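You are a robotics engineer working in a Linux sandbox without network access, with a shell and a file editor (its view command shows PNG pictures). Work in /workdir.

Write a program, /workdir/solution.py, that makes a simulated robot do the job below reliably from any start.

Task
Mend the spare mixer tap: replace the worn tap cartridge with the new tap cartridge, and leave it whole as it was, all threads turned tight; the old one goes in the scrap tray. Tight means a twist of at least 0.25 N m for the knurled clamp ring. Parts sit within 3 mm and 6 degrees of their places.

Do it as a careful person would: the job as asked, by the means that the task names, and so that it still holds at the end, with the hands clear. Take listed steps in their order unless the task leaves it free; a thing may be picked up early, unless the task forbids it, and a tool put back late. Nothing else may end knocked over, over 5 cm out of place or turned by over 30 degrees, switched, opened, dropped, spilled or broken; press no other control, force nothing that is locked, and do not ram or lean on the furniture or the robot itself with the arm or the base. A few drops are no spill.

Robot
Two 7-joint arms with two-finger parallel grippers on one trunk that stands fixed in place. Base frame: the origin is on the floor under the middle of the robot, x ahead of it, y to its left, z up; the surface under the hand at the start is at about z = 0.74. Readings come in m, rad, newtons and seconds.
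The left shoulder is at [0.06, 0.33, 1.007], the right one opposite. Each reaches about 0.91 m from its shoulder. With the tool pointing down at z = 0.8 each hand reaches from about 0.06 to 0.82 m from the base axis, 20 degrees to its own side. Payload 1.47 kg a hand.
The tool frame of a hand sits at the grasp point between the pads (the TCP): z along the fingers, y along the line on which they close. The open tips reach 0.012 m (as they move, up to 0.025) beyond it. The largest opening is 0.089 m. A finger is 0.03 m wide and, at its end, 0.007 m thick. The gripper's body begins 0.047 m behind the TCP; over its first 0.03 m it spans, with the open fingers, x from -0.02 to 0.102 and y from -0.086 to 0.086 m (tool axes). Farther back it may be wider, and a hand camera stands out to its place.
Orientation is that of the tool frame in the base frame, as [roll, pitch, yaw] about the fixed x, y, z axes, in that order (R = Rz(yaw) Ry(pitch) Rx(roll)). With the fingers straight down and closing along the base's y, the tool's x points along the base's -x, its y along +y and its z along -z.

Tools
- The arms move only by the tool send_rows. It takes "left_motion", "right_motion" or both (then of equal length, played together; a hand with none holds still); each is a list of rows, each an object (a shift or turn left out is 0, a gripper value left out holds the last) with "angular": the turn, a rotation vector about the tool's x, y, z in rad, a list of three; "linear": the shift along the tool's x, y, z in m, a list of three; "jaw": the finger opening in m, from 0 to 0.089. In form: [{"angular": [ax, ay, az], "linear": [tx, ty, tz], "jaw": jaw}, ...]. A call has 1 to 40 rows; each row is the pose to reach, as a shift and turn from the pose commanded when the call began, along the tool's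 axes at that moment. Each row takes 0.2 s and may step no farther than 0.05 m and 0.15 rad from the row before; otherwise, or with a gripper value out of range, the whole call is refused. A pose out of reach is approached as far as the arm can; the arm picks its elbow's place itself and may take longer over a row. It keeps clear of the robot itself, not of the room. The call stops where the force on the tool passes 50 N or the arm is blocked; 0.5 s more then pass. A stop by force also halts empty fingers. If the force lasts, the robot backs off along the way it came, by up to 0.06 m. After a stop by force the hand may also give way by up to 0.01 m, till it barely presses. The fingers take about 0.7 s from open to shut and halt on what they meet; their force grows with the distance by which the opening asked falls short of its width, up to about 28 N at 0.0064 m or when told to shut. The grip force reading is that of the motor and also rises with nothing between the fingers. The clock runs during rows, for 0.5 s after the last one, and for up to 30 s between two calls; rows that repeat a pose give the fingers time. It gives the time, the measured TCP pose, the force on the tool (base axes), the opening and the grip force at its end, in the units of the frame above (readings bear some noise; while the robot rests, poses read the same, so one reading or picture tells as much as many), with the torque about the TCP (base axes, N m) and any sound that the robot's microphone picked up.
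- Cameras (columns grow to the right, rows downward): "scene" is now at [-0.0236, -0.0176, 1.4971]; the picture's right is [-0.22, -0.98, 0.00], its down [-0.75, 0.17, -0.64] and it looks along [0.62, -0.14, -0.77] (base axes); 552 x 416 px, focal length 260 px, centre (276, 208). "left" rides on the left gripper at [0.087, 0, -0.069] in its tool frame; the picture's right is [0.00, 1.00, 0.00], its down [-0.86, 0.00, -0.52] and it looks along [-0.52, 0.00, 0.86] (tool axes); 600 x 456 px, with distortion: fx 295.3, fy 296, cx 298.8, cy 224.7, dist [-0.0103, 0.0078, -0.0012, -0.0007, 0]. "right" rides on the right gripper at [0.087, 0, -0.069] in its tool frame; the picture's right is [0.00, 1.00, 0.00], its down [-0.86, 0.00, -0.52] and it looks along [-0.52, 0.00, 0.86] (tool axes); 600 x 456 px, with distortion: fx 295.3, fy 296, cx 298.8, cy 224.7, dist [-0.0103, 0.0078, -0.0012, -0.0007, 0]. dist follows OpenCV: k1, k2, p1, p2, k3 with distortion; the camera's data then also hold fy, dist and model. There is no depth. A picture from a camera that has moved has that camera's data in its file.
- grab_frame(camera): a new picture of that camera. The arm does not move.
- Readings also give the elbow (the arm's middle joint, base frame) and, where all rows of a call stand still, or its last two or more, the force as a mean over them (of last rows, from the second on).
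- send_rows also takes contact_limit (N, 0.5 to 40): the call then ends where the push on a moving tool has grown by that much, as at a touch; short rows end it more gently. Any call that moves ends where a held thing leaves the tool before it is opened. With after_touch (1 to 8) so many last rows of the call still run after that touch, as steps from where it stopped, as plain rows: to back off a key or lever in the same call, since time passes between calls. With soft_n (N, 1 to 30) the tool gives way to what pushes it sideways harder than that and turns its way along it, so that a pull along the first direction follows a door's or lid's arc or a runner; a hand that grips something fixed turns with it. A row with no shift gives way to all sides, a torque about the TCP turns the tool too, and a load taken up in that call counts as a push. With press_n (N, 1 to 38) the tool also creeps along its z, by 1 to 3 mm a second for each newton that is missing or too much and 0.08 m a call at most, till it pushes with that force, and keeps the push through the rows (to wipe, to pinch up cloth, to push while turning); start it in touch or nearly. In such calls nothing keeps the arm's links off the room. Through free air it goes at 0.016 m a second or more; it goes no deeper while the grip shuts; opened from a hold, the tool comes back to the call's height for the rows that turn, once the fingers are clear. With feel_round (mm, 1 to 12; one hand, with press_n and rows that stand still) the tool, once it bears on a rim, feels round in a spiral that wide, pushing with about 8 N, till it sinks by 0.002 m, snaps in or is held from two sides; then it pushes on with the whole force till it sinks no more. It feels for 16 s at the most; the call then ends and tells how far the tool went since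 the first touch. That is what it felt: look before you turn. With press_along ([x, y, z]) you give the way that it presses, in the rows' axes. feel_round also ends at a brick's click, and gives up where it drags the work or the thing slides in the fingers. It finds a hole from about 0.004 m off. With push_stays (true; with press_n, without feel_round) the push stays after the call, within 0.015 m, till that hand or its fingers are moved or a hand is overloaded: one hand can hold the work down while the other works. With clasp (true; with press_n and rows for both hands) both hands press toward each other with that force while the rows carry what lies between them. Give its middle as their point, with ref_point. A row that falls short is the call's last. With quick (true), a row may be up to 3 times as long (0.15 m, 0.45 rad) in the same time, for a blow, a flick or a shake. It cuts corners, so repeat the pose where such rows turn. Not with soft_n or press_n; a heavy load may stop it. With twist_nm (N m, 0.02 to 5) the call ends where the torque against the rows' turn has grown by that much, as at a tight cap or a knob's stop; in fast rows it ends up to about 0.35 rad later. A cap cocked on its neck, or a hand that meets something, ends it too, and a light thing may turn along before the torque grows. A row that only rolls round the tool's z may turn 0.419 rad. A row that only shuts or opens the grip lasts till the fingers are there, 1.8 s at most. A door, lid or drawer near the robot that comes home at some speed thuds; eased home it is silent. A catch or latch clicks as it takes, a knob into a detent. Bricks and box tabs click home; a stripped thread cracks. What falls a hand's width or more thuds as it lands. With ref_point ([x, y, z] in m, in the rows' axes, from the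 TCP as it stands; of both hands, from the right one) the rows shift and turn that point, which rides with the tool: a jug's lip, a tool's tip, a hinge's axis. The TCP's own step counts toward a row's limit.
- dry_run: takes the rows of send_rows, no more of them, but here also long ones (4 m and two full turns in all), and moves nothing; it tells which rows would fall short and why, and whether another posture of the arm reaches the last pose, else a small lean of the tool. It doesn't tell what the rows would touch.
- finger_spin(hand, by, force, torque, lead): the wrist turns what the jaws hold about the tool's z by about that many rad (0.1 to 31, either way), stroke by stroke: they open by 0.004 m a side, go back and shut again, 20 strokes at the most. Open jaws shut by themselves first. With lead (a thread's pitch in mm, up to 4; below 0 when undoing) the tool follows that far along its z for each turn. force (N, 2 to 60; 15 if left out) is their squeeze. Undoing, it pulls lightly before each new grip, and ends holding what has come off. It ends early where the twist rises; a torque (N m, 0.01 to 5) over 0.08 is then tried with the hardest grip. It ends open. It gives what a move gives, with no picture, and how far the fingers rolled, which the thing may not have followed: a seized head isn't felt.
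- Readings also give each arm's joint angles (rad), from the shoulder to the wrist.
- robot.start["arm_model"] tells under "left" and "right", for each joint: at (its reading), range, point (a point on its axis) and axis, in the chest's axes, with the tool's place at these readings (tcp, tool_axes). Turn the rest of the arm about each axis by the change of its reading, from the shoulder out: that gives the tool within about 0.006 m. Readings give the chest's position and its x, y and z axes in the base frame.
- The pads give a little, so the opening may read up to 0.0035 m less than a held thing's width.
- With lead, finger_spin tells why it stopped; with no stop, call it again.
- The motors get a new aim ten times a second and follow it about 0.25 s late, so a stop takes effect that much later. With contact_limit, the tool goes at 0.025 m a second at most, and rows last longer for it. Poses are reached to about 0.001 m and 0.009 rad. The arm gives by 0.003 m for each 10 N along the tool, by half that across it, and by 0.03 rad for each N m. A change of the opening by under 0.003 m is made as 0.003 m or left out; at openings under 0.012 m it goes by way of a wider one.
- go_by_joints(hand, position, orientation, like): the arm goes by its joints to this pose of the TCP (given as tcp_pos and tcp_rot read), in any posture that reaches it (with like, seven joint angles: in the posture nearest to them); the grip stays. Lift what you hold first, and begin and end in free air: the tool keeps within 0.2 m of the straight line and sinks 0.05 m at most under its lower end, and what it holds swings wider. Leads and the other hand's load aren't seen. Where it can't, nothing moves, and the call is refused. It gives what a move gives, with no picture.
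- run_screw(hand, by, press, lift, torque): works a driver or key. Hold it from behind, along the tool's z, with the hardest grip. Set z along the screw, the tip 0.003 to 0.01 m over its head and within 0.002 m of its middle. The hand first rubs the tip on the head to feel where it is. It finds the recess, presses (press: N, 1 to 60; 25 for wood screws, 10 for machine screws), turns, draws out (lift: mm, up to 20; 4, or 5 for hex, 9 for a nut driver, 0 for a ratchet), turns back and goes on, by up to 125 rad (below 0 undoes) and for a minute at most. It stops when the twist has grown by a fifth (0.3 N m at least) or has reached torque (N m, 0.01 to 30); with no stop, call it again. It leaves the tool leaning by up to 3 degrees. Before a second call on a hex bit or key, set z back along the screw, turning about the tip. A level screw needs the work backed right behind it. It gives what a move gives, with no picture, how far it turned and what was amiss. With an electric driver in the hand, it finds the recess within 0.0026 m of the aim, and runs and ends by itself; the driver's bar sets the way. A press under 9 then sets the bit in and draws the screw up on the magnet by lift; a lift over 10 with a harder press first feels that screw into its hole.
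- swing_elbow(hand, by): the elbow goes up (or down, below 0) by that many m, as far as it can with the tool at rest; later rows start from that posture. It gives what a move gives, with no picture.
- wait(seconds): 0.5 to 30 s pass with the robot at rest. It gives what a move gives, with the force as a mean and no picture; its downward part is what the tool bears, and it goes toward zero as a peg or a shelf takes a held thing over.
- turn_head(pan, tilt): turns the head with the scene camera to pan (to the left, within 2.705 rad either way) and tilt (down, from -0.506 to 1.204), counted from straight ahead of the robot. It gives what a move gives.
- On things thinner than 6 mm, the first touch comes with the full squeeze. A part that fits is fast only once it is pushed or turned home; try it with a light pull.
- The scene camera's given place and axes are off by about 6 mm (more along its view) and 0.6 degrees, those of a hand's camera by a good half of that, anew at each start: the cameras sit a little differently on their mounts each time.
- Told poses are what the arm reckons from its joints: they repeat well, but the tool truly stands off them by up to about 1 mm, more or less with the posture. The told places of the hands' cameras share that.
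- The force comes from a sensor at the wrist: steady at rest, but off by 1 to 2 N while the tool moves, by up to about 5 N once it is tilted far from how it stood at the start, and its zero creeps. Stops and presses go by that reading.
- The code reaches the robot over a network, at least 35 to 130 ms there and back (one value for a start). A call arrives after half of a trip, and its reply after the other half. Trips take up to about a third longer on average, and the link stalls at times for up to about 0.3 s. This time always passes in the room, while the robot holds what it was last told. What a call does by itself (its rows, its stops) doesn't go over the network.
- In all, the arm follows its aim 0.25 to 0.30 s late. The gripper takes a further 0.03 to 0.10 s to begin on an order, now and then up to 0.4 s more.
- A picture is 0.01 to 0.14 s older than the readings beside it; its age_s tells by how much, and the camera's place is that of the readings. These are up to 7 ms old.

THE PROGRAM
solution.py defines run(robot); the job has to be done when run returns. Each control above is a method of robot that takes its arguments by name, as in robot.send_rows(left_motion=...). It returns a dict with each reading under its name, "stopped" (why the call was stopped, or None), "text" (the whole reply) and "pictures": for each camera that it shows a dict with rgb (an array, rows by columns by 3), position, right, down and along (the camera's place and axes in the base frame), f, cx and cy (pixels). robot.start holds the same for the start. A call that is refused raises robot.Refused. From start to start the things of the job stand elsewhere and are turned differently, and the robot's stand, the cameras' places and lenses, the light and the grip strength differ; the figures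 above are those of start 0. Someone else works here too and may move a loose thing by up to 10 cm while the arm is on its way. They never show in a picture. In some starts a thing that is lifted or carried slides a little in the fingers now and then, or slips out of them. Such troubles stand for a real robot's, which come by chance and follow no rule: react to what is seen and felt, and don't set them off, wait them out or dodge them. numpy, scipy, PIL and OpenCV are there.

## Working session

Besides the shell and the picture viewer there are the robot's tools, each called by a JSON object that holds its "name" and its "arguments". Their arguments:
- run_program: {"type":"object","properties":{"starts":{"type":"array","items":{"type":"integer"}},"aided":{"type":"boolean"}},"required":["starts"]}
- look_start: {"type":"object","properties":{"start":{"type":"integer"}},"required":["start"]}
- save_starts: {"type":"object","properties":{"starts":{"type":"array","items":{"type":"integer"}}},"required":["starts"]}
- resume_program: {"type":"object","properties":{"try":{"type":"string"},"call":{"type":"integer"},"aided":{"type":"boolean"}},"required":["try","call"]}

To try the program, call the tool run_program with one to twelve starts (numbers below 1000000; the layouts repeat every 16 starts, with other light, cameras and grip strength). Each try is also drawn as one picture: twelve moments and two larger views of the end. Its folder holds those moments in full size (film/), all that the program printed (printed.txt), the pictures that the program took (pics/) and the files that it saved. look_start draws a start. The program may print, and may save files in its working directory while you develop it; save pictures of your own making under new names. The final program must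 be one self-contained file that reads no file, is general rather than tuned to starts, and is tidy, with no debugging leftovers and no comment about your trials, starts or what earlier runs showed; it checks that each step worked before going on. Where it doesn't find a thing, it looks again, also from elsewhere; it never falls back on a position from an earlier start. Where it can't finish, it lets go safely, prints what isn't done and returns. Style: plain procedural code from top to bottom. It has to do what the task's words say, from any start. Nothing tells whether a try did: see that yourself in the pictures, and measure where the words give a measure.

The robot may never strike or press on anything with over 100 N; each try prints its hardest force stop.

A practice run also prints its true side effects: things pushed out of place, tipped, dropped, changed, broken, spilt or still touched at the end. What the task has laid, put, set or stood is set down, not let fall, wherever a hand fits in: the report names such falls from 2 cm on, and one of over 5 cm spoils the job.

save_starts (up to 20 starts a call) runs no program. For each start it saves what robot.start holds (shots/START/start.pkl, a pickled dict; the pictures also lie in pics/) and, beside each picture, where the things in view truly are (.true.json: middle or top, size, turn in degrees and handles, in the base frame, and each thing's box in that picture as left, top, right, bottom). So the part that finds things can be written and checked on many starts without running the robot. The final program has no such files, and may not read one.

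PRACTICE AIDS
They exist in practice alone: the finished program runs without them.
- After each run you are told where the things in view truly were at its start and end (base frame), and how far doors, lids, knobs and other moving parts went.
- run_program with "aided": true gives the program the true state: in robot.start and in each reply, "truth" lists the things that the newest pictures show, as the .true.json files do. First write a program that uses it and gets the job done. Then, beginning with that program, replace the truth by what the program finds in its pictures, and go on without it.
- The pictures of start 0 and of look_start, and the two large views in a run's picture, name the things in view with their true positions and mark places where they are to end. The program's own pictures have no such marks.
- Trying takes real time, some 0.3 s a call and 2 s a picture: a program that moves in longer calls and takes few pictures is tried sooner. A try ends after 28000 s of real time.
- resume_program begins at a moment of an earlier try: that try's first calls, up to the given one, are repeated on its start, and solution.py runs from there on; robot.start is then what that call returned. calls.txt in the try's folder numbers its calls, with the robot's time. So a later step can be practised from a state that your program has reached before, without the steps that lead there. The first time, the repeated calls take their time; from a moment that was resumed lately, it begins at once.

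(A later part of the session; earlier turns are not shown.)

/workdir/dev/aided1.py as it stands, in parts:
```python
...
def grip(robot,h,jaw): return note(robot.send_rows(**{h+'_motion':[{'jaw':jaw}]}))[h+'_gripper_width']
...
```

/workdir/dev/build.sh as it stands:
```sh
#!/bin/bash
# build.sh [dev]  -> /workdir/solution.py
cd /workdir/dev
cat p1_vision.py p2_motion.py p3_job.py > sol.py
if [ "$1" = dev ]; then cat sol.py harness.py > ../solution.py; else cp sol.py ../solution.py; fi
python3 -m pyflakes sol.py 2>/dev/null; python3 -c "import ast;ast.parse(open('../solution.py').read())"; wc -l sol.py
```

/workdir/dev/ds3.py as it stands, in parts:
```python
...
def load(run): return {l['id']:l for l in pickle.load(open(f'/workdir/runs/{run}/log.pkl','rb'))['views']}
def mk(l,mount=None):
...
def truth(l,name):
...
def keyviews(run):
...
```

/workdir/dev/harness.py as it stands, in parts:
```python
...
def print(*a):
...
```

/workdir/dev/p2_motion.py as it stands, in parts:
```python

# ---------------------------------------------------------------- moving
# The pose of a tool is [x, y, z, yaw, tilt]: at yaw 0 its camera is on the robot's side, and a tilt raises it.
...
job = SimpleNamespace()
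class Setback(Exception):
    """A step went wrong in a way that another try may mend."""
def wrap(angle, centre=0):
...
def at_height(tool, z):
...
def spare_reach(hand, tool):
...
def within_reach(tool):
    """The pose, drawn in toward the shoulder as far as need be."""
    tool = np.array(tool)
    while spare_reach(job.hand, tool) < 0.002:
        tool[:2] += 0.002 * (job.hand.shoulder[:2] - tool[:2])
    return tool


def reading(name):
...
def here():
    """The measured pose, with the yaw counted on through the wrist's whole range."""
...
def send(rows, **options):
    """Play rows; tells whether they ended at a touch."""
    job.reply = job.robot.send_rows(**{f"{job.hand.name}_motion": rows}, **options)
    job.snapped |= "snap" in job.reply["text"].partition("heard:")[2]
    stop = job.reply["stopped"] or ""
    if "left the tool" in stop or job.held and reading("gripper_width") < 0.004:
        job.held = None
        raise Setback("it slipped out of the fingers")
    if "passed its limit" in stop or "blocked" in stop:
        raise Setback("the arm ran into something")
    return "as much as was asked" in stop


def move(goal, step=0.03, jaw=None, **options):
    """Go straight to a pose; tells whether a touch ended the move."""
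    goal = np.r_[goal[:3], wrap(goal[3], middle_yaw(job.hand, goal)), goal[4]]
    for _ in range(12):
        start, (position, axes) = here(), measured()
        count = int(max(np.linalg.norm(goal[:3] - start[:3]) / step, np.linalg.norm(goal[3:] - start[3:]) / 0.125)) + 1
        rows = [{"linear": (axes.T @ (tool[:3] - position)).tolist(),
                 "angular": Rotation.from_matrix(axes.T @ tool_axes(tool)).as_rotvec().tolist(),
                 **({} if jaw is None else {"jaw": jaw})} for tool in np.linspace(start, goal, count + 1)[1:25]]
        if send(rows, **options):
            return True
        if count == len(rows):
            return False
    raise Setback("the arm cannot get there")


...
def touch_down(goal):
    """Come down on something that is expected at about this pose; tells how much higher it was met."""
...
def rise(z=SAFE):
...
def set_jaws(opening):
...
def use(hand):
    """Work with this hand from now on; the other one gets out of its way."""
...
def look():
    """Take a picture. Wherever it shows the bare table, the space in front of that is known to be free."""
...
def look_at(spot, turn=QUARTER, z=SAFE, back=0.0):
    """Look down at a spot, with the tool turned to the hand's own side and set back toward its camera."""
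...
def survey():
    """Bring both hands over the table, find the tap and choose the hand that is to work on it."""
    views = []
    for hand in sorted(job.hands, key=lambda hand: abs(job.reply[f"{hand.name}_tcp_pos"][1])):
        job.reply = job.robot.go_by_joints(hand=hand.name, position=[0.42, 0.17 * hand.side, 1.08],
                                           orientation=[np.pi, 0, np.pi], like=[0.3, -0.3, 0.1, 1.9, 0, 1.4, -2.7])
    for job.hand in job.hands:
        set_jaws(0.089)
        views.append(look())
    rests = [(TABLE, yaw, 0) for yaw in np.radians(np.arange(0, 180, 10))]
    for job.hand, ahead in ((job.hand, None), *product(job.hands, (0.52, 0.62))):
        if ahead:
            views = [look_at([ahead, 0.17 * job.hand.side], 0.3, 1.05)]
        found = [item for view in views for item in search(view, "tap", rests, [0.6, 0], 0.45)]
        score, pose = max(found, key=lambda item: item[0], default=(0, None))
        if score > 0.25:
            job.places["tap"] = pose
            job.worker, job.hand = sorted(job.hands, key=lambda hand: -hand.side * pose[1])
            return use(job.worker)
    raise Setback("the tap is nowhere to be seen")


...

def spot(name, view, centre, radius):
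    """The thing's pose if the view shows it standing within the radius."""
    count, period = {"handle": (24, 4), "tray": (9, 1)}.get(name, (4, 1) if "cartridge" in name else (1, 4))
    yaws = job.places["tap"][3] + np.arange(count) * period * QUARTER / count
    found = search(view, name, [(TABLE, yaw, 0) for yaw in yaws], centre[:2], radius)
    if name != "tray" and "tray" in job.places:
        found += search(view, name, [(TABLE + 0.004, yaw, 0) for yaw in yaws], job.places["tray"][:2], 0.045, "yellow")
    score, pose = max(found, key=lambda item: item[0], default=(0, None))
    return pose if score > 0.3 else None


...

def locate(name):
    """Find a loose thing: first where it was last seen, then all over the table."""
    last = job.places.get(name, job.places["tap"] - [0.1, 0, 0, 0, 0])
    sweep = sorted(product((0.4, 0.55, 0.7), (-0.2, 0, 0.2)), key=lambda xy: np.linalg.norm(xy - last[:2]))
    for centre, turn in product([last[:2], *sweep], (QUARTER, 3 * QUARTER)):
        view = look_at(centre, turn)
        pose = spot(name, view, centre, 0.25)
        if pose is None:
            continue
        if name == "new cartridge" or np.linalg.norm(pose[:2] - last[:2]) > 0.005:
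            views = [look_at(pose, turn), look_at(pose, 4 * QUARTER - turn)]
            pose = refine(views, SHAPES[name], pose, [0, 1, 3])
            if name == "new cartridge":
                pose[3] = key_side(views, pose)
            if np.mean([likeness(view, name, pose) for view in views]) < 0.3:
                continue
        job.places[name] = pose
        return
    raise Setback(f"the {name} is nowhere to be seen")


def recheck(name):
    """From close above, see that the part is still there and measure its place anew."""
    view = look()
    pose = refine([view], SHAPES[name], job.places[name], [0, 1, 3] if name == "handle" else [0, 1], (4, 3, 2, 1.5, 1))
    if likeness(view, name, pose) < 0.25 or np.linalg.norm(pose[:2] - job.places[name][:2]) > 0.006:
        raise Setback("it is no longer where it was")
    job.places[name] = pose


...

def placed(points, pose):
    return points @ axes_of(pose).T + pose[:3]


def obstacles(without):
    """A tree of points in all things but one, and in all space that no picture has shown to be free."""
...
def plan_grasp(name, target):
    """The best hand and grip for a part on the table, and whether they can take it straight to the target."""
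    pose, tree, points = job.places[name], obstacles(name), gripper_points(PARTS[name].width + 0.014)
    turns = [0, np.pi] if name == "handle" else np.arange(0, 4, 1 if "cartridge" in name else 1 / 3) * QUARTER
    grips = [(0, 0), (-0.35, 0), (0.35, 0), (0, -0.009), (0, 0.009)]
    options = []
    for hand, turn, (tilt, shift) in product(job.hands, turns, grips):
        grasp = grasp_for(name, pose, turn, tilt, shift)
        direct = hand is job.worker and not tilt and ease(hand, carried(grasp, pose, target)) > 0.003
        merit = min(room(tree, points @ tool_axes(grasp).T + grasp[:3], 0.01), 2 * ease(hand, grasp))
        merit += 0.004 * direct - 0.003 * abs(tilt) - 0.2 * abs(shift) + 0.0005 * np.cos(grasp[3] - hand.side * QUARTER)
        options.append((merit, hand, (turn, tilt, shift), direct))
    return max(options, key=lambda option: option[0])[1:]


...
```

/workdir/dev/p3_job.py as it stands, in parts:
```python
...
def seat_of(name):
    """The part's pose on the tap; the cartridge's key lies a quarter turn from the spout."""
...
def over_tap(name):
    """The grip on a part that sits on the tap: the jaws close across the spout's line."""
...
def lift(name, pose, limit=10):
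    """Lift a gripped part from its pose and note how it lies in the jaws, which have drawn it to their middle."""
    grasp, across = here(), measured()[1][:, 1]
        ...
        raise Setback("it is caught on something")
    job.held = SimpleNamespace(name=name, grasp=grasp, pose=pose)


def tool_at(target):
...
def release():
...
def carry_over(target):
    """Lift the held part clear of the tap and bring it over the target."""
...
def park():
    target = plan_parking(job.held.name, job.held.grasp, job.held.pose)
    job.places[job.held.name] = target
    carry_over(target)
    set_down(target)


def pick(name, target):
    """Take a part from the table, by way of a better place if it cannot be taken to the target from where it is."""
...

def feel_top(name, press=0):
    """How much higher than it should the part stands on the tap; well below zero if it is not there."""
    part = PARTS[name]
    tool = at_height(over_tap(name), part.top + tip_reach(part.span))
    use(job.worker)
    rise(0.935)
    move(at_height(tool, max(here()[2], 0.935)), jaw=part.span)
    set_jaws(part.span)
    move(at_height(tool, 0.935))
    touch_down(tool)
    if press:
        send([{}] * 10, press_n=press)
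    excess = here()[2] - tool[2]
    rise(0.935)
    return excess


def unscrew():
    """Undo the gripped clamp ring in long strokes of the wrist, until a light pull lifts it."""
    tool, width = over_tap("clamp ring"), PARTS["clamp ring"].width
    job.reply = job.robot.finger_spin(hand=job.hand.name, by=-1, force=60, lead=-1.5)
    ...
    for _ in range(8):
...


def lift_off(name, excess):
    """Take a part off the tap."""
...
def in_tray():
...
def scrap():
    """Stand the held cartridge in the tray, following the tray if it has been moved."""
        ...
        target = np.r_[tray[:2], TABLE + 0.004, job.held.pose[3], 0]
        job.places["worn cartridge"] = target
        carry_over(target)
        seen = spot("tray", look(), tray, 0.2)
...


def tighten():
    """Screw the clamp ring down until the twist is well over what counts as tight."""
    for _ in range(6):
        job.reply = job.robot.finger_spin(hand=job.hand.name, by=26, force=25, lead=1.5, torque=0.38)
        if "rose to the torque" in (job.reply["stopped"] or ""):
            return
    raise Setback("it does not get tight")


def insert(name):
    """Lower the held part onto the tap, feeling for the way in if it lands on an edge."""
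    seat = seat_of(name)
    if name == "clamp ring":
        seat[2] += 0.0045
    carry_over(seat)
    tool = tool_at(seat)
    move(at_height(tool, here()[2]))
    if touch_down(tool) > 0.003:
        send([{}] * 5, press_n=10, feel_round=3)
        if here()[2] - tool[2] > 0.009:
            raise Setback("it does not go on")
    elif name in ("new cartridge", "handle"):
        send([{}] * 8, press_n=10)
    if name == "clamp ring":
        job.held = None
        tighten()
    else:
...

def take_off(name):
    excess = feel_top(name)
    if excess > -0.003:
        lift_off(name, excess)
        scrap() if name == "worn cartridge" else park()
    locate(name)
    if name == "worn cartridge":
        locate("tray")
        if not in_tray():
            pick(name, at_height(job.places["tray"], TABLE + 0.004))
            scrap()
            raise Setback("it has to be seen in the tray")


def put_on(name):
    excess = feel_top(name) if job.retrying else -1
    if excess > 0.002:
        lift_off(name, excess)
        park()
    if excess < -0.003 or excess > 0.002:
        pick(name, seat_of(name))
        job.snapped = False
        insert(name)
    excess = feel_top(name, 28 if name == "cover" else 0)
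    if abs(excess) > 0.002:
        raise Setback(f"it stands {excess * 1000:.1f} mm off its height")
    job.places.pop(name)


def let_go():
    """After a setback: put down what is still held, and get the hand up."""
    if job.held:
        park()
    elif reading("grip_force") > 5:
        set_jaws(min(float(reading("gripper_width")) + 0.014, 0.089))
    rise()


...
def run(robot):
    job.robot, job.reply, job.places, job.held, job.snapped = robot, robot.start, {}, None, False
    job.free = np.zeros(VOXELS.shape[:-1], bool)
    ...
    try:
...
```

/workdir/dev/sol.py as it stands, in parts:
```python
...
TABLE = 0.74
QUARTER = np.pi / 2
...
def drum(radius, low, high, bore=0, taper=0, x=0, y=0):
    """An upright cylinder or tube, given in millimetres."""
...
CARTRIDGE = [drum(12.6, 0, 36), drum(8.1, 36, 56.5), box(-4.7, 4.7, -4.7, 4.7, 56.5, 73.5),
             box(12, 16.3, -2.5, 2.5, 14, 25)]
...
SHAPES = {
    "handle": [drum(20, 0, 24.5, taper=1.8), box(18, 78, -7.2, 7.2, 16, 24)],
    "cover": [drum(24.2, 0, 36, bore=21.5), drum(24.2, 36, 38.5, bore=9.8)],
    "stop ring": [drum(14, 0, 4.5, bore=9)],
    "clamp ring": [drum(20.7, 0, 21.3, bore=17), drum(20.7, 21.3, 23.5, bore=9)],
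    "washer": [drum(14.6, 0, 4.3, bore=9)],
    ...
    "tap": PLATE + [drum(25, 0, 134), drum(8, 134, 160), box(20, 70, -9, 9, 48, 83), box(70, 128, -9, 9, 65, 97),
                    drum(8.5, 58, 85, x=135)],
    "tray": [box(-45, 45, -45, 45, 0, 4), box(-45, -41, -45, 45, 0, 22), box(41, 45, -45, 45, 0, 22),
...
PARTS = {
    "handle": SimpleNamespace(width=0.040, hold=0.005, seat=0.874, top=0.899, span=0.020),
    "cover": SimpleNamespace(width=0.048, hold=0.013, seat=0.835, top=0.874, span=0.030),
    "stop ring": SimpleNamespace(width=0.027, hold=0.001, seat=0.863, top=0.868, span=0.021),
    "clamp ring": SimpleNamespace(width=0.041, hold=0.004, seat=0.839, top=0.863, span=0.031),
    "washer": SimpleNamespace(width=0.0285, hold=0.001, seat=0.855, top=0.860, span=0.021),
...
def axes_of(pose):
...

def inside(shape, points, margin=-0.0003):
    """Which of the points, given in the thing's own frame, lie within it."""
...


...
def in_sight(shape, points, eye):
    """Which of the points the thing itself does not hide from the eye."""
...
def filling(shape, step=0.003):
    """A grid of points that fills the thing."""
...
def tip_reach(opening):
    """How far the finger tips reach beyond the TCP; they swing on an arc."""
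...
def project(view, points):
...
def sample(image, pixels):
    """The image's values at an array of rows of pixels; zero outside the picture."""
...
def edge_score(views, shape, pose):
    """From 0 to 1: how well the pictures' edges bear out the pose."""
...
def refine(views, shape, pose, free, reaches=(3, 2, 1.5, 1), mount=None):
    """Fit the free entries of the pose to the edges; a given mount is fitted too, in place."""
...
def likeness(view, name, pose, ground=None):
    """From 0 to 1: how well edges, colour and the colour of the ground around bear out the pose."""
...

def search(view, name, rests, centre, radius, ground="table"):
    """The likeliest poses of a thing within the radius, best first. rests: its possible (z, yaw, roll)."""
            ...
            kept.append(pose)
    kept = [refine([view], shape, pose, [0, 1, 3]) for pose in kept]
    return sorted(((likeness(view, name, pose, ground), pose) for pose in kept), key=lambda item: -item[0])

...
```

View /workdir/pics/a.png

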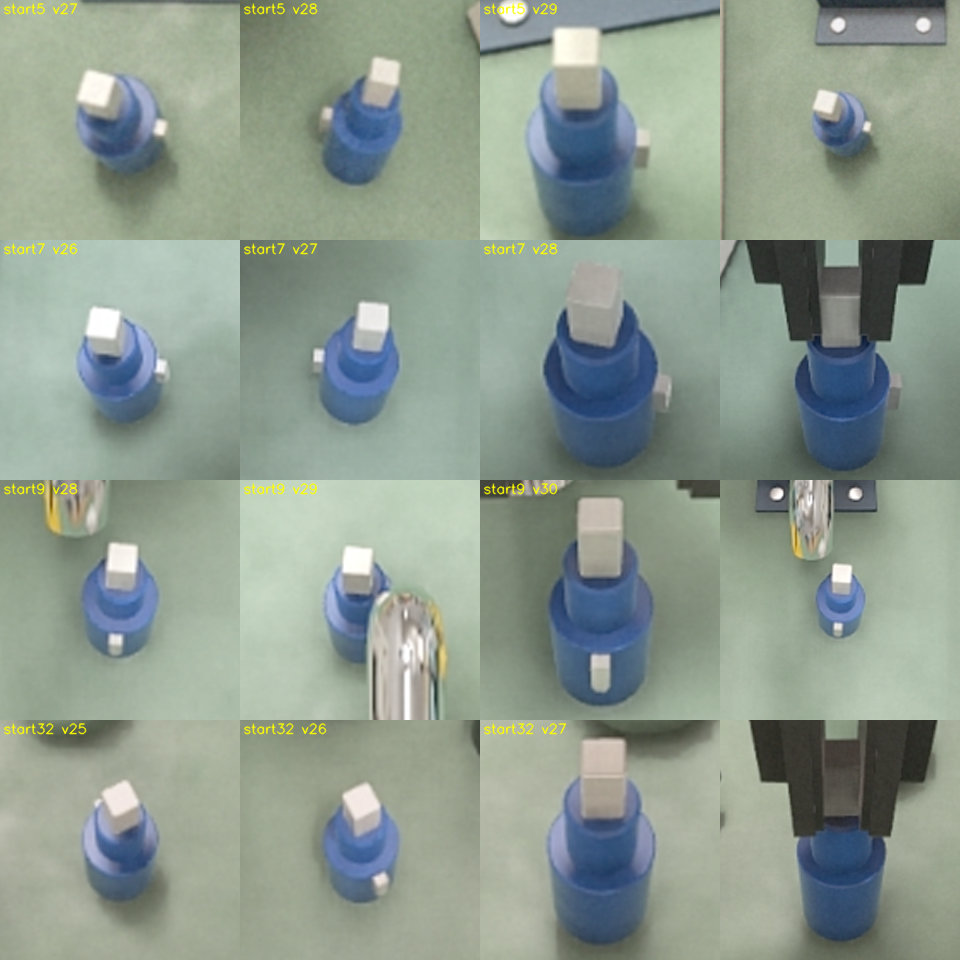

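```bash
cd /workdir/dev; cat > ed.py <<'E'
class F:
    def __init__(s,p): s.p=p; s.s=open(p).read()
    def rep(s,a,b):
        assert s.s.count(a)==1,(s.s.count(a),a); s.s=s.s.replace(a,b); return s
    def between(s,a,b,new):
        i=s.s.index(a); j=s.s.index(b,i) if b else len(s.s); s.s=s.s[:i]+new+s.s[j:]; return s
    def save(s): open(s.p,'w').write(s.s)
E
python3 - <<'E'
from ed import F
f=F('p1_vision.py')
f.rep('top=0.899','top=0.901').rep('top=0.868','top=0.869').rep('drum(8.5, 58, 85, x=135)','drum(9, 58, 85, x=138)')
f.rep('''def inside(shape''','''def placed(points, pose):
    return points @ axes_of(pose).T + pose[:3]


def inside(shape''')
f.save()
f=F('p2_motion.py')
f.rep('''def placed(points, pose):
    return points @ axes_of(pose).T + pose[:3]


''','')
f.rep('spare_reach(job.hand, tool) < 0.002','spare_reach(job.hand, tool) < 0.006')
f.rep('''    job.snapped |= "snap" in job.reply["text"].partition("heard:")[2]
''','')
f.rep('''    if "left the tool" in stop or job.held and reading("gripper_width") < 0.004:
        job.held = None
''','''    if job.held and ("left the tool" in stop or reading("gripper_width") < 0.004):
        job.held, job.lost_at = None, reading("tcp_pos")
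''')
f.rep('if count == len(rows):','if count == len(rows) and not job.reply["stopped"]:')
f.between('def spot(','# ------------------------------------------------','''def unknowns(name):
    """The entries of a standing thing's pose that a picture can tell: a round part shows no yaw."""
    return [0, 1, 3] if name in ("handle", "tray") or "cartridge" in name else [0, 1]


def spot(name, view, centre, radius):
    """The thing's pose if the view shows it standing within the radius."""
    count, period = {"handle": (24, 4), "tray": (9, 1)}.get(name, (4, 1) if "cartridge" in name else (1, 4))
    yaws = job.places["tap"][3] + np.arange(count) * period * QUARTER / count
    found = search(view, name, [(TABLE, yaw, 0) for yaw in yaws], centre[:2], radius, unknowns(name))
    if name != "tray" and "tray" in job.places:
        rests = [(TABLE + 0.004, yaw, 0) for yaw in yaws]
        found += search(view, name, rests, job.places["tray"][:2], 0.045, unknowns(name), "yellow")
    score, pose = max(found, key=lambda item: item[0], default=(0, None))
    return pose if score > 0.3 else None


def key_side(views, pose):
    """The cartridge's yaw, out of the four that its square stem allows: where a narrow white key shows."""
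    key = filling(CARTRIDGE[3:], 0.001)
    key = key[key[:, 0] > 0.0135][::5]

    def white(view, yaw):
        trial = np.r_[pose[:3], yaw, 0]
        seen = in_sight(CARTRIDGE[:3], key, axes_of(trial).T @ (view.eye - pose[:3]))
        return (seen * sample(view.colour["silver"], project(view, placed(key, trial))[None])).mean()

    return max(pose[3] + np.arange(4) * QUARTER, key=lambda yaw: sum(
        max(white(view, yaw) - white(view, yaw - 0.6) - white(view, yaw + 0.6), 0) for view in views))


def locate(name):
    """Find a loose thing: first where it was last known to be, then all over the table."""
    last = job.places.get(name, job.lost_at)[:2]
    sweep = sorted(product((0.4, 0.55, 0.7), (-0.2, 0, 0.2)), key=lambda xy: np.linalg.norm(xy - last))
    use(job.worker)
    for centre, turn in product([last, *sweep], (QUARTER, 3 * QUARTER)):
        view = look_at(centre, turn)
        pose = spot(name, view, centre, 0.25)
        if pose is None:
            continue
        moved = np.linalg.norm(pose[:2] - last) > 0.005
        if moved or name == "new cartridge":
            views = [look_at(pose, turn) if moved else view, look_at(pose, 4 * QUARTER - turn)]
            pose = refine(views, SHAPES[name], pose, unknowns(name))
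            if name == "new cartridge":
                pose[3] = key_side(views, pose)
            if np.mean([likeness(view, name, pose) for view in views]) < 0.3:
                continue
        job.places[name] = pose
        return
    raise Setback(f"the {name} is nowhere to be seen")


def recheck(name):
    """From close above, see that the part is still there; the measured camera also tells its place better."""
    view, known = look(), job.places[name]
    found = search(view, name, [known[2:]], known[:2], 0.012, [0, 1], None)
    if not found or found[0][0] < 0.25 or np.linalg.norm(found[0][1][:2] - known[:2]) > 0.012:
        raise Setback("it is no longer where it was")
    if job.hand is job.worker:
        job.places[name] = refine([view], SHAPES[name], found[0][1], unknowns(name), (1.5, 1))


''')
f.rep('search(view, "tap", rests, [0.6, 0], 0.45)','search(view, "tap", rests, [0.6, 0], 0.45, [0, 1, 3])')
f.rep('''            job.places["tap"] = pose
''','''            job.places["tap"], job.lost_at = pose, pose[:3] - [0.1, 0, 0]
''')
f.rep('(0, -0.009), (0, 0.009)','(0, -0.012), (0, 0.012)').rep('0.2 * abs(shift)','0.15 * abs(shift)')
f.save()
f=F('p1_vision.py')
f.rep('centre, radius, ground="table"):','centre, radius, free, ground="table"):').rep('refine([view], shape, pose, [0, 1, 3])','refine([view], shape, pose, free)')
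f.save()
f=F('p3_job.py')
f.rep('''    job.held = SimpleNamespace(name=name, grasp=grasp, pose=pose)
''','''    job.places.pop(name, None)
    job.held = SimpleNamespace(name=name, grasp=grasp, pose=pose)
''')
f.rep('''    job.places[job.held.name] = target
''','').rep('''        job.places["worn cartridge"] = target
''','')
f.rep('''        use(job.worker)
        locate(name)
''','''        locate(name)
''')
f.rep('''        recheck(name)
        if "cartridge" in name:
            job.places[name][3] = here()[3] - grip[0]
        lift(name, job.places[name])
''','''        pose = job.places[name]
        if "cartridge" in name:
            pose[3] = here()[3] - grip[0]
        if direct:
            pose = refine([look()], SHAPES[name], pose, unknowns(name) if name == "handle" else [0, 1], (4, 3, 2, 1.5, 1))
        lift(name, pose)
''')
f.between('def feel_top','def unscrew','''def feel_top(name, press=0):
    """How much higher than at first the part stands on the tap; well below zero if it is not there."""
    part = PARTS[name]
    use(job.worker)
    tool = at_height(over_tap(name), part.top + tip_reach(part.span))
    rise(0.935)
    move(within_reach(at_height(tool, max(here()[2], 0.935))), jaw=part.span)
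    set_jaws(part.span)
    move(at_height(tool, 0.935))
    touch_down(tool)
    if press:
        send([{}] * 10, press_n=press)
    excess = here()[2] - tool[2]
    rise(0.935)
    if abs(excess) < 0.0025:
        job.first_felt.setdefault(part.top, excess)
    return excess - job.first_felt.get(part.top, 0)


''')
f.between('def tighten','# ------------------------------------------------','''def tighten():
    """Screw the clamp ring down until the twist is well over what counts as tight."""
    tool = over_tap("clamp ring")
    set_jaws(PARTS["clamp ring"].width + 0.014)
    move(at_height(tool, tool[2] + 0.0045), 0.004, contact_limit=5)
    for _ in range(5):
        job.reply = job.robot.finger_spin(hand=job.hand.name, by=26, force=25, lead=1.5, torque=0.38)
        if "rose to the torque" in (job.reply["stopped"] or ""):
            return
    raise Setback("it does not get tight")


def insert(name):
    """Lower the held part onto the tap, feeling for the way in if it lands on an edge."""
    seat = seat_of(name)
    carry_over(seat)
    tool = tool_at(at_height(seat, seat[2] + {"clamp ring": 0.0045, "cover": 0.0015}.get(name, 0)))
    move(at_height(tool, here()[2]))
    if touch_down(tool) > 0.003:
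        send([{}] * 5, press_n=10, feel_round=3)
        if here()[2] - tool[2] > 0.012:
            raise Setback("it does not go on")
    release()


''')
f.between('def take_off','def let_go','''def take_off(name):
    if name not in job.places:
        excess = feel_top(name)
        if excess > -0.003:
            lift_off(name, excess)
            scrap() if name == "worn cartridge" else park()
    locate(name)
    if name == "worn cartridge":
        locate("tray")
        if not in_tray():
            pick(name, at_height(job.places["tray"], TABLE + 0.004))
            scrap()
            raise Setback("it has to be seen in the tray")


def put_on(name):
    if name not in job.places:
        excess = feel_top(name)
        if excess > (0.0025 if name == "cover" else 0.001):
            lift_off(name, excess)
            park()
        elif excess < -0.003:
            locate(name)
    if name in job.places:
        pick(name, seat_of(name))
        insert(name)
    if name == "clamp ring":
        tighten()
    excess = feel_top(name, 12 if name != "cover" else 36 if job.retrying else 28)
    if abs(excess) > 0.001:
        job.lost_at = here()
        raise Setback(f"it stands {excess * 1000:.1f} mm off its height")


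''')
f.rep('job.held, job.snapped = robot, robot.start, {}, None, False','job.first_felt, job.held = robot, robot.start, {}, {}, None')
f.save()
E
./build.sh dev; python3 - <<'E'
from ds3 import *
import sol
for run in ('015_start5','015_start7','015_start9','015_start32'):
    L=load(run)
    for a,b,p in keyviews(run):
        views=[mk(L[a]),mk(L[b])]; t=truth(L[a],'new cartridge')
        key = filling(CARTRIDGE[3:], 0.001); key = key[key[:, 0] > 0.0135][::5]
        def white(view, yaw):
            trial = np.r_[p[:3], yaw, 0]
            seen = in_sight(CARTRIDGE[:3], key, axes_of(trial).T @ (view.eye - p[:3]))
            return (seen * sample(view.colour["silver"], project(view, placed(key, trial))[None])).mean()
        y0=key_side(views,p)
        print(run,round(np.degrees(wrap(y0-t[3]))),[round(sum(max(white(v,y)-white(v,y-.6)-white(v,y+.6),0) for v in views),2) for y in y0+np.arange(4)*QUARTER],end=' | ')
    print()
L=load('015_start5'); job.hand=job.worker=0
for i in (29,33):
    v=mk(L[i]); k=L[i]['places']['new cartridge']; print(search(v,'new cartridge',[k[2:]],k[:2],0.012,[0,1],None)[:1],k)
E
```

```text
953 sol.py
015_start5 -15 [np.float32(0.8), np.float32(0.0), np.float32(0.0), np.float32(0.0)] | 015_start5 1 [np.float32(0.89), np.float32(0.0), np.float32(0.0), np.float32(0.0)] | 015_start5 5 [np.float32(0.74), np.float32(0.0), np.float32(0.0), np.float32(0.0)] | 015_start5 -17 [np.float32(0.85), np.float32(0.0), np.float32(0.0), np.float32(0.0)] | 015_start5 2 [np.float32(0.96), np.float32(0.0), np.float32(0.0), np.float32(0.0)] | 015_start5 2 [np.float32(0.86), np.float32(0.0), np.float32(0.0), np.float32(0.0)] | 
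015_start7 -5 [np.float32(0.81), np.float32(0.0), np.float32(0.0), np.float32(0.0)] | 015_start7 14 [np.float32(0.95), np.float32(0.0), np.float32(0.0), np.float32(0.0)] | 
015_start9 1 [np.float32(0.37), np.float32(0.0), np.float32(0.0), np.float32(0.0)] | 015_start9 0 [np.float32(0.2), np.float32(0.0), np.float32(0.0), np.float32(0.0)] | 015_start9 0 [np.float32(0.23), np.float32(0.0), np.float32(0.0), np.float32(0.0)] | 015_start9 0 [np.float32(0.28), np.float32(0.0), np.float32(0.0), np.float32(0.0)] | 015_start9 0 [np.float32(0.39), np.float32(0.0), np.float32(0.0), np.float32(0.0)] | 
015_start32 0 [np.float32(0.77), np.float32(0.0), np.float32(0.0), np.float32(0.0)] | 015_start32 -1 [np.float32(0.46), np.float32(0.0), np.float32(0.0), np.float32(0.0)] | 
[(np.float64(0.5923732951539151), array([0.67132472, 0.10302926, 0.74      , 9.21589385, 0.        ]))] [0.66595239 0.10087057 0.74       9.21589385 0.        ]
[(np.float64(0.5848940327578998), array([0.67165328, 0.10308359, 0.74      , 9.2826462 , 0.        ]))] [0.66578595 0.10143578 0.74       9.2826462  0.        ]
```

```bash
cd /workdir/dev; python3 - <<'E'
from ed import F
f=F('p2_motion.py')
f.rep('''            pose = refine(views, SHAPES[name], pose, unknowns(name))
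''','''            tries = [refine(views, SHAPES[name], pose + [0, 0, 0, yaw, 0], unknowns(name))
                     for yaw in ((0, -0.35, 0.35) if "cartridge" in name else (0,))]
            pose = max(tries, key=lambda pose: edge_score(views, SHAPES[name], pose))
''').save()
E
./build.sh dev; python3 - <<'E'
from ds3 import *
for run in ('015_start5','015_start7','015_start9','015_start32'):
    L=load(run)
    for a,b,p in keyviews(run):
        views=[mk(L[a]),mk(L[b])]; t=truth(L[a],'new cartridge')
        tries=[refine(views,CARTRIDGE,p+[0,0,0,y,0],[0,1,3]) for y in (0,-.35,.35)]; q=max(tries,key=lambda q:edge_score(views,CARTRIDGE,q))
        print(round(np.degrees(wrap(key_side(views,q)-t[3]))),end=' ')
E
```

```text
955 sol.py
-7 -3 -4 -8 2 2 -5 -3 1 1 0 0 0 0 -1 
```

{"name": "run_program", "arguments": {"starts": [21,23,25,27,29,33,34,35,36,38,40,42], "aided": true}}

```text
start 21: the program ran to its end; ended at 827 s after 379 calls; force stops 0; side effects: none; picture: runs/016_start21/film.png
truly, at the start (base frame, m): new tap cartridge middle [0.664, 0.104, 0.777], turned -103.0 degrees; tap handle middle [0.65, -0.06, 0.887], turned -90.0 degrees; tap cover middle [0.65, -0.03, 0.854], turned -90.0 degrees; tap scrap top [0.537, 0.01, 0.744], turned 139.0 degrees; valve knob middle [0.53, 0.215, 0.751], turned -90.0 degrees; swivel spout middle [0.522, 0.36, 0.815], turned -90.0 degrees; scrap tray middle [0.537, 0.01, 0.751], turned 139.0 degrees; carbon cartridge middle [0.57, 0.285, 0.78], turned -90.0 degrees; sediment cartridge middle [0.615, 0.215, 0.78], turned -90.0 degrees; mineral cartridge middle [0.66, 0.285, 0.78], turned -90.0 degrees
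truly, at the end (base frame, m): new tap cartridge middle [0.649, -0.03, 0.856], turned -90.0 degrees; slip washer middle [0.65, -0.03, 0.857], turned -90.0 degrees; heat stop ring middle [0.65, -0.03, 0.866], turned -90.0 degrees; tap handle middle [0.65, -0.06, 0.887], turned -91.0 degrees; knurled clamp ring middle [0.65, -0.03, 0.851], turned -85.0 degrees; tap cover middle [0.65, -0.03, 0.854], turned -90.0 degrees; worn tap cartridge middle [0.534, 0.012, 0.781], turned -90.0 degrees; tap scrap top [0.537, 0.01, 0.744], turned 139.0 degrees; swivel spout middle [0.522, 0.36, 0.815], turned -90.0 degrees; housing seal middle [0.545, 0.425, 0.758], turned -90.0 degrees; carbon cartridge middle [0.57, 0.285, 0.78], turned -90.0 degrees
822 The tap is mended.

start 23: the program ran to its end; ended at 766 s after 357 calls; force stops 0; side effects: none; picture: runs/016_start23/film.png
truly, at the start (base frame, m): new tap cartridge middle [0.739, -0.109, 0.777], turned -97.0 degrees; tap handle middle [0.65, -0.06, 0.887], turned -90.0 degrees; tap cover middle [0.65, -0.03, 0.854], turned -90.0 degrees; tap scrap top [0.483, 0.037, 0.744], turned 73.0 degrees; scrap tray middle [0.483, 0.037, 0.751], turned 73.0 degrees; valve knob middle [0.53, 0.215, 0.751], turned -90.0 degrees; swivel spout middle [0.522, 0.36, 0.815], turned -90.0 degrees; carbon cartridge middle [0.57, 0.285, 0.78], turned -90.0 degrees; sediment cartridge middle [0.615, 0.215, 0.78], turned -90.0 degrees
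truly, at the end (base frame, m): tap handle middle [0.651, -0.06, 0.888], turned -89.0 degrees; tap cover middle [0.65, -0.03, 0.854], turned -90.0 degrees; worn tap cartridge middle [0.483, 0.042, 0.781], turned -90.0 degrees; tap scrap top [0.483, 0.037, 0.744], turned 73.0 degrees; swivel spout middle [0.522, 0.36, 0.815], turned -90.0 degrees; housing seal middle [0.545, 0.425, 0.758], turned -90.0 degrees; carbon cartridge middle [0.57, 0.285, 0.78], turned -90.0 degrees
761 The tap is mended.

start 25: the program ran to its end; ended at 856 s after 365 calls; force stops 0; side effects: none; picture: runs/016_start25/film.png
truly, at the start (base frame, m): new tap cartridge middle [0.614, -0.083, 0.777], turned -5.0 degrees; tap handle middle [0.6, 0.04, 0.887], turned -90.0 degrees; tap cover middle [0.6, 0.07, 0.854], turned -90.0 degrees; tap scrap top [0.495, -0.105, 0.744], turned -90.0 degrees; swivel spout middle [0.472, 0.46, 0.815], turned -90.0 degrees; housing seal middle [0.495, 0.61, 0.758], turned -90.0 degrees; housing seal middle [0.495, 0.525, 0.758], turned -90.0 degrees; housing seal middle [0.495, 0.695, 0.758], turned -90.0 degrees; seal board middle [0.495, 0.61, 0.752], turned -90.0 degrees; scrap tray middle [0.495, -0.105, 0.751], turned -90.0 degrees; carbon cartridge middle [0.52, 0.385, 0.78], turned -90.0 degrees; filter base middle [0.615, 0.61, 0.765], turned -90.0 degrees
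truly, at the end (base frame, m): tap handle middle [0.6, 0.04, 0.888], turned -90.0 degrees; tap cover middle [0.6, 0.07, 0.854], turned -90.0 degrees; worn tap cartridge middle [0.492, -0.104, 0.781], turned -90.0 degrees; tap scrap top [0.495, -0.105, 0.744], turned -90.0 degrees; swivel spout middle [0.472, 0.46, 0.815], turned -90.0 degrees; valve knob middle [0.48, 0.315, 0.751], turned -90.0 degrees; carbon cartridge middle [0.52, 0.385, 0.78], turned -90.0 degrees; plate tier middle [0.49, -0.458, 0.761], turned -90.0 degrees; housing seal middle [0.495, 0.525, 0.758], turned -90.0 degrees; sediment cartridge middle [0.565, 0.315, 0.78], turned -90.0 degrees
850 The tap is mended.

start 27: the program ran to its end; ended at 936 s after 415 calls; force stops 0; side effects: none; picture: runs/016_start27/film.png
truly, at the start (base frame, m): new tap cartridge middle [0.696, -0.133, 0.777], turned 28.0 degrees; tap handle middle [0.6, -0.01, 0.887], turned -90.0 degrees; tap cover middle [0.6, 0.02, 0.854], turned -90.0 degrees; tap scrap top [0.443, 0.081, 0.744], turned 113.0 degrees; scrap tray middle [0.443, 0.081, 0.751], turned 113.0 degrees; valve knob middle [0.48, 0.265, 0.751], turned -90.0 degrees; sediment cartridge middle [0.565, 0.265, 0.78], turned -90.0 degrees; swivel spout middle [0.472, 0.41, 0.815], turned -90.0 degrees; carbon cartridge middle [0.52, 0.335, 0.78], turned -90.0 degrees
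truly, at the end (base frame, m): tap handle middle [0.6, -0.011, 0.888], turned -90.0 degrees; tap cover middle [0.6, 0.02, 0.854], turned -90.0 degrees; worn tap cartridge middle [0.442, 0.081, 0.781], turned -90.0 degrees; tap scrap top [0.443, 0.081, 0.744], turned 113.0 degrees; swivel spout middle [0.472, 0.41, 0.815], turned -90.0 degrees; carbon cartridge middle [0.52, 0.335, 0.78], turned -90.0 degrees; valve knob middle [0.48, 0.265, 0.751], turned -90.0 degrees; housing seal middle [0.495, 0.475, 0.758], turned -90.0 degrees; plate tier middle [0.49, -0.508, 0.761], turned -90.0 degrees; sediment cartridge middle [0.565, 0.265, 0.78], turned -90.0 degrees
583 put_on washer: it slipped out of the fingers
931 The tap is mended.

start 29: the program ran to its end; ended at 266 s after 147 calls; force stops 0; side effects: none; picture: runs/016_start29/film.png
truly, at the start (base frame, m): new tap cartridge middle [0.636, -0.154, 0.777], turned 93.0 degrees; tap handle middle [0.6, -0.06, 0.887], turned -90.0 degrees; tap cover middle [0.6, -0.03, 0.854], turned -90.0 degrees; tap scrap top [0.479, -0.041, 0.744], turned -14.0 degrees; valve knob middle [0.48, 0.215, 0.751], turned -90.0 degrees; sediment cartridge middle [0.565, 0.215, 0.78], turned -90.0 degrees; swivel spout middle [0.472, 0.36, 0.815], turned -90.0 degrees; carbon cartridge middle [0.52, 0.285, 0.78], turned -90.0 degrees; scrap tray middle [0.479, -0.041, 0.751], turned -14.0 degrees
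truly, at the end (base frame, m): new tap cartridge middle [0.636, -0.154, 0.777], turned 93.0 degrees; tap handle middle [0.505, -0.173, 0.753], turned -82.0 degrees; knurled clamp ring middle [0.6, -0.03, 0.851], turned -64.0 degrees; tap cover middle [0.594, -0.03, 0.874], turned -42.0 degrees; tap scrap top [0.479, -0.041, 0.744], turned -14.0 degrees; swivel spout middle [0.472, 0.36, 0.815], turned -90.0 degrees; housing seal middle [0.495, 0.425, 0.758], turned -90.0 degrees; carbon cartridge middle [0.52, 0.285, 0.78], turned -90.0 degrees; valve knob middle [0.48, 0.215, 0.751], turned -90.0 degrees; housing seal middle [0.495, 0.51, 0.758], turned -90.0 degrees; seal board middle [0.495, 0.51, 0.752], turned -90.0 degrees
132 take_off handle: it slipped out of the fingers
202 take_off cover: it slipped out of the fingers
216 take_off cover: the jaws closed to 0 mm
229 take_off cover: the jaws closed to 11 mm
244 take_off cover: the jaws closed to 10 mm
258 take_off cover: the jaws closed to 10 mm
258 Not done: take_off cover

start 33: the program ran to its end; ended at 927 s after 411 calls; force stops 0; side effects: none; picture: runs/016_start33/film.png
truly, at the start (base frame, m): new tap cartridge middle [0.582, 0.121, 0.777], turned -150.0 degrees; tap handle middle [0.7, 0.09, 0.887], turned -90.0 degrees; tap cover middle [0.7, 0.12, 0.854], turned -90.0 degrees; tap scrap top [0.574, 0.224, 0.744], turned 78.0 degrees
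truly, at the end (base frame, m): tap handle middle [0.7, 0.09, 0.888], turned -90.0 degrees; tap cover middle [0.7, 0.12, 0.854], turned -90.0 degrees; worn tap cartridge middle [0.571, 0.22, 0.781], turned -90.0 degrees; tap scrap top [0.574, 0.224, 0.744], turned 78.0 degrees
190 take_off stop ring: it slipped out of the fingers
509 put_on new cartridge: it stands 9.7 mm off its height
921 The tap is mended.

start 34: the program ran to its end; ended at 830 s after 357 calls; force stops 0; side effects: none; picture: runs/016_start34/film.png
truly, at the start (base frame, m): new tap cartridge middle [0.467, 0.174, 0.777], turned 94.0 degrees; tap handle middle [0.65, 0.09, 0.887], turned -90.0 degrees; tap cover middle [0.65, 0.12, 0.854], turned -90.0 degrees; tap scrap top [0.555, 0.075, 0.744], turned 8.0 degrees; valve knob middle [0.53, 0.365, 0.751], turned -90.0 degrees; sediment cartridge middle [0.615, 0.365, 0.78], turned -90.0 degrees; carbon cartridge middle [0.57, 0.435, 0.78], turned -90.0 degrees; swivel spout middle [0.522, 0.51, 0.815], turned -90.0 degrees; scrap tray middle [0.555, 0.075, 0.751], turned 8.0 degrees; mineral cartridge middle [0.66, 0.435, 0.78], turned -90.0 degrees
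truly, at the end (base frame, m): tap handle middle [0.65, 0.089, 0.888], turned -91.0 degrees; tap cover middle [0.65, 0.12, 0.854], turned -90.0 degrees; worn tap cartridge middle [0.554, 0.074, 0.781], turned -90.0 degrees; tap scrap top [0.555, 0.075, 0.744], turned 8.0 degrees; swivel spout middle [0.522, 0.51, 0.815], turned -90.0 degrees; valve knob middle [0.53, 0.365, 0.751], turned -90.0 degrees; plate tier middle [0.54, -0.408, 0.761], turned -90.0 degrees; carbon cartridge middle [0.57, 0.435, 0.78], turned -90.0 degrees
825 The tap is mended.

start 35: the program ran to its end; ended at 957 s after 420 calls; force stops 0; side effects: none; picture: runs/016_start35/film.png
truly, at the start (base frame, m): new tap cartridge middle [0.371, 0.125, 0.777], turned 147.0 degrees; tap handle middle [0.6, 0.04, 0.887], turned -90.0 degrees; tap cover middle [0.6, 0.07, 0.854], turned -90.0 degrees; tap scrap top [0.495, -0.105, 0.744], turned -90.0 degrees; scrap tray middle [0.495, -0.105, 0.751], turned -90.0 degrees; swivel spout middle [0.472, 0.46, 0.815], turned -90.0 degrees; valve knob middle [0.48, 0.315, 0.751], turned -90.0 degrees; carbon cartridge middle [0.52, 0.385, 0.78], turned -90.0 degrees; sediment cartridge middle [0.565, 0.315, 0.78], turned -90.0 degrees; mineral cartridge middle [0.61, 0.385, 0.78], turned -90.0 degrees
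truly, at the end (base frame, m): tap handle middle [0.601, 0.04, 0.888], turned -89.0 degrees; tap cover middle [0.6, 0.07, 0.854], turned -90.0 degrees; worn tap cartridge middle [0.492, -0.101, 0.781], turned -90.0 degrees; tap scrap top [0.495, -0.105, 0.744], turned -90.0 degrees; swivel spout middle [0.472, 0.46, 0.815], turned -90.0 degrees; valve knob middle [0.48, 0.315, 0.751], turned -90.0 degrees; carbon cartridge middle [0.52, 0.385, 0.78], turned -90.0 degrees; plate tier middle [0.49, -0.458, 0.761], turned -90.0 degrees; housing seal middle [0.495, 0.525, 0.758], turned -90.0 degrees; sediment cartridge middle [0.565, 0.315, 0.78], turned -90.0 degrees
484 put_on new cartridge: it stands 10.2 mm off its height
805 put_on stop ring: it is no longer where it was
951 The tap is mended.

start 36: the program ran to its end; ended at 806 s after 368 calls; force stops 0; side effects: none; picture: runs/016_start36/film.png
truly, at the start (base frame, m): new tap cartridge middle [0.372, 0.021, 0.777], turned -44.0 degrees; tap handle middle [0.6, -0.11, 0.887], turned -90.0 degrees; tap cover middle [0.6, -0.08, 0.854], turned -90.0 degrees; tap scrap top [0.496, -0.042, 0.744], turned -54.0 degrees; swivel spout middle [0.472, 0.31, 0.815], turned -90.0 degrees; valve knob middle [0.48, 0.165, 0.751], turned -90.0 degrees; sediment cartridge middle [0.565, 0.165, 0.78], turned -90.0 degrees; carbon cartridge middle [0.52, 0.235, 0.78], turned -90.0 degrees; scrap tray middle [0.496, -0.042, 0.751], turned -54.0 degrees
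truly, at the end (base frame, m): new tap cartridge middle [0.599, -0.08, 0.856], turned -90.0 degrees; tap handle middle [0.6, -0.111, 0.888], turned -90.0 degrees; tap cover middle [0.6, -0.08, 0.854], turned -86.0 degrees; worn tap cartridge middle [0.496, -0.04, 0.781], turned -90.0 degrees; tap scrap top [0.496, -0.042, 0.744], turned -54.0 degrees; swivel spout middle [0.472, 0.31, 0.815], turned -90.0 degrees; housing seal middle [0.495, 0.375, 0.758], turned -90.0 degrees; housing seal middle [0.495, 0.46, 0.758], turned -90.0 degrees; carbon cartridge middle [0.52, 0.235, 0.78], turned -90.0 degrees; seal board middle [0.495, 0.46, 0.752], turned -90.0 degrees; housing seal middle [0.495, 0.545, 0.758], turned -90.0 degrees; valve knob middle [0.48, 0.165, 0.751], turned -90.0 degrees
700 put_on cover: it is no longer where it was
801 The tap is mended.

start 38: the program ran to its end; ended at 837 s after 367 calls; force stops 0; side effects: none; picture: runs/016_start38/film.png
truly, at the start (base frame, m): new tap cartridge middle [0.415, -0.058, 0.777], turned 104.0 degrees; tap handle middle [0.6, 0.04, 0.887], turned -90.0 degrees; tap cover middle [0.6, 0.07, 0.854], turned -90.0 degrees; tap scrap top [0.495, -0.105, 0.744], turned -90.0 degrees; valve knob middle [0.48, 0.315, 0.751], turned -90.0 degrees; scrap tray middle [0.495, -0.105, 0.751], turned -90.0 degrees; sediment cartridge middle [0.565, 0.315, 0.78], turned -90.0 degrees
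truly, at the end (base frame, m): tap handle middle [0.6, 0.04, 0.888], turned -91.0 degrees; tap cover middle [0.6, 0.07, 0.854], turned -90.0 degrees; worn tap cartridge middle [0.494, -0.101, 0.781], turned -90.0 degrees; tap scrap top [0.495, -0.105, 0.744], turned -90.0 degrees; swivel spout middle [0.472, 0.46, 0.815], turned -90.0 degrees; valve knob middle [0.48, 0.315, 0.751], turned -90.0 degrees; carbon cartridge middle [0.52, 0.385, 0.78], turned -90.0 degrees; plate tier middle [0.49, -0.458, 0.761], turned -90.0 degrees; housing seal middle [0.495, 0.525, 0.758], turned -90.0 degrees; sediment cartridge middle [0.565, 0.315, 0.78], turned -90.0 degrees
832 The tap is mended.

start 40: the program ran to its end; ended at 829 s after 371 calls; force stops 0; side effects: none; picture: runs/016_start40/film.png
truly, at the start (base frame, m): new tap cartridge middle [0.402, 0.035, 0.777], turned -103.0 degrees; tap handle middle [0.6, -0.11, 0.887], turned -90.0 degrees; tap cover middle [0.6, -0.08, 0.854], turned -90.0 degrees; tap scrap top [0.467, -0.068, 0.744], turned -53.0 degrees; swivel spout middle [0.472, 0.31, 0.815], turned -90.0 degrees; valve knob middle [0.48, 0.165, 0.751], turned -90.0 degrees; carbon cartridge middle [0.52, 0.235, 0.78], turned -90.0 degrees; sediment cartridge middle [0.565, 0.165, 0.78], turned -90.0 degrees; scrap tray middle [0.467, -0.068, 0.751], turned -53.0 degrees; mineral cartridge middle [0.61, 0.235, 0.78], turned -90.0 degrees; housing seal middle [0.495, 0.375, 0.758], turned -90.0 degrees
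truly, at the end (base frame, m): new tap cartridge middle [0.599, -0.08, 0.856], turned -89.0 degrees; tap handle middle [0.601, -0.11, 0.887], turned -90.0 degrees; tap cover middle [0.6, -0.08, 0.854], turned -90.0 degrees; worn tap cartridge middle [0.464, -0.065, 0.781], turned -91.0 degrees; tap scrap top [0.467, -0.068, 0.744], turned -53.0 degrees; swivel spout middle [0.472, 0.31, 0.815], turned -90.0 degrees; housing seal middle [0.495, 0.375, 0.758], turned -90.0 degrees; housing seal middle [0.495, 0.46, 0.758], turned -90.0 degrees; carbon cartridge middle [0.52, 0.235, 0.78], turned -90.0 degrees; seal board middle [0.495, 0.46, 0.752], turned -90.0 degrees; housing seal middle [0.495, 0.545, 0.758], turned -90.0 degrees; valve knob middle [0.48, 0.165, 0.751], turned -90.0 degrees
705 put_on cover: it is no longer where it was
823 The tap is mended.

start 42: the program ran to its end; ended at 793 s after 358 calls; force stops 0; side effects: none; picture: runs/016_start42/film.png
truly, at the start (base frame, m): new tap cartridge middle [0.595, 0.105, 0.777], turned 148.0 degrees; tap handle middle [0.6, -0.11, 0.887], turned -90.0 degrees; tap cover middle [0.6, -0.08, 0.854], turned -90.0 degrees; tap scrap top [0.495, -0.255, 0.744], turned -90.0 degrees; swivel spout middle [0.472, 0.31, 0.815], turned -90.0 degrees; valve knob middle [0.48, 0.165, 0.751], turned -90.0 degrees; carbon cartridge middle [0.52, 0.235, 0.78], turned -90.0 degrees; sediment cartridge middle [0.565, 0.165, 0.78], turned -90.0 degrees; mineral cartridge middle [0.61, 0.235, 0.78], turned -90.0 degrees; scrap tray middle [0.495, -0.255, 0.751], turned -90.0 degrees; housing seal middle [0.495, 0.375, 0.758], turned -90.0 degrees
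truly, at the end (base frame, m): new tap cartridge middle [0.598, -0.08, 0.856], turned -90.0 degrees; tap handle middle [0.6, -0.111, 0.888], turned -90.0 degrees; tap cover middle [0.6, -0.08, 0.854], turned -90.0 degrees; worn tap cartridge middle [0.497, -0.255, 0.781], turned -90.0 degrees; tap scrap top [0.495, -0.255, 0.744], turned -90.0 degrees; swivel spout middle [0.472, 0.31, 0.815], turned -90.0 degrees; housing seal middle [0.495, 0.375, 0.758], turned -90.0 degrees; housing seal middle [0.495, 0.46, 0.758], turned -90.0 degrees; carbon cartridge middle [0.52, 0.235, 0.78], turned -90.0 degrees; seal board middle [0.495, 0.46, 0.752], turned -90.0 degrees; scrap tray middle [0.495, -0.255, 0.751], turned -90.0 degrees; housing seal middle [0.495, 0.545, 0.758], turned -90.0 degrees; valve knob middle [0.48, 0.165, 0.751], turned -90.0 degrees
788 The tap is mended.
```

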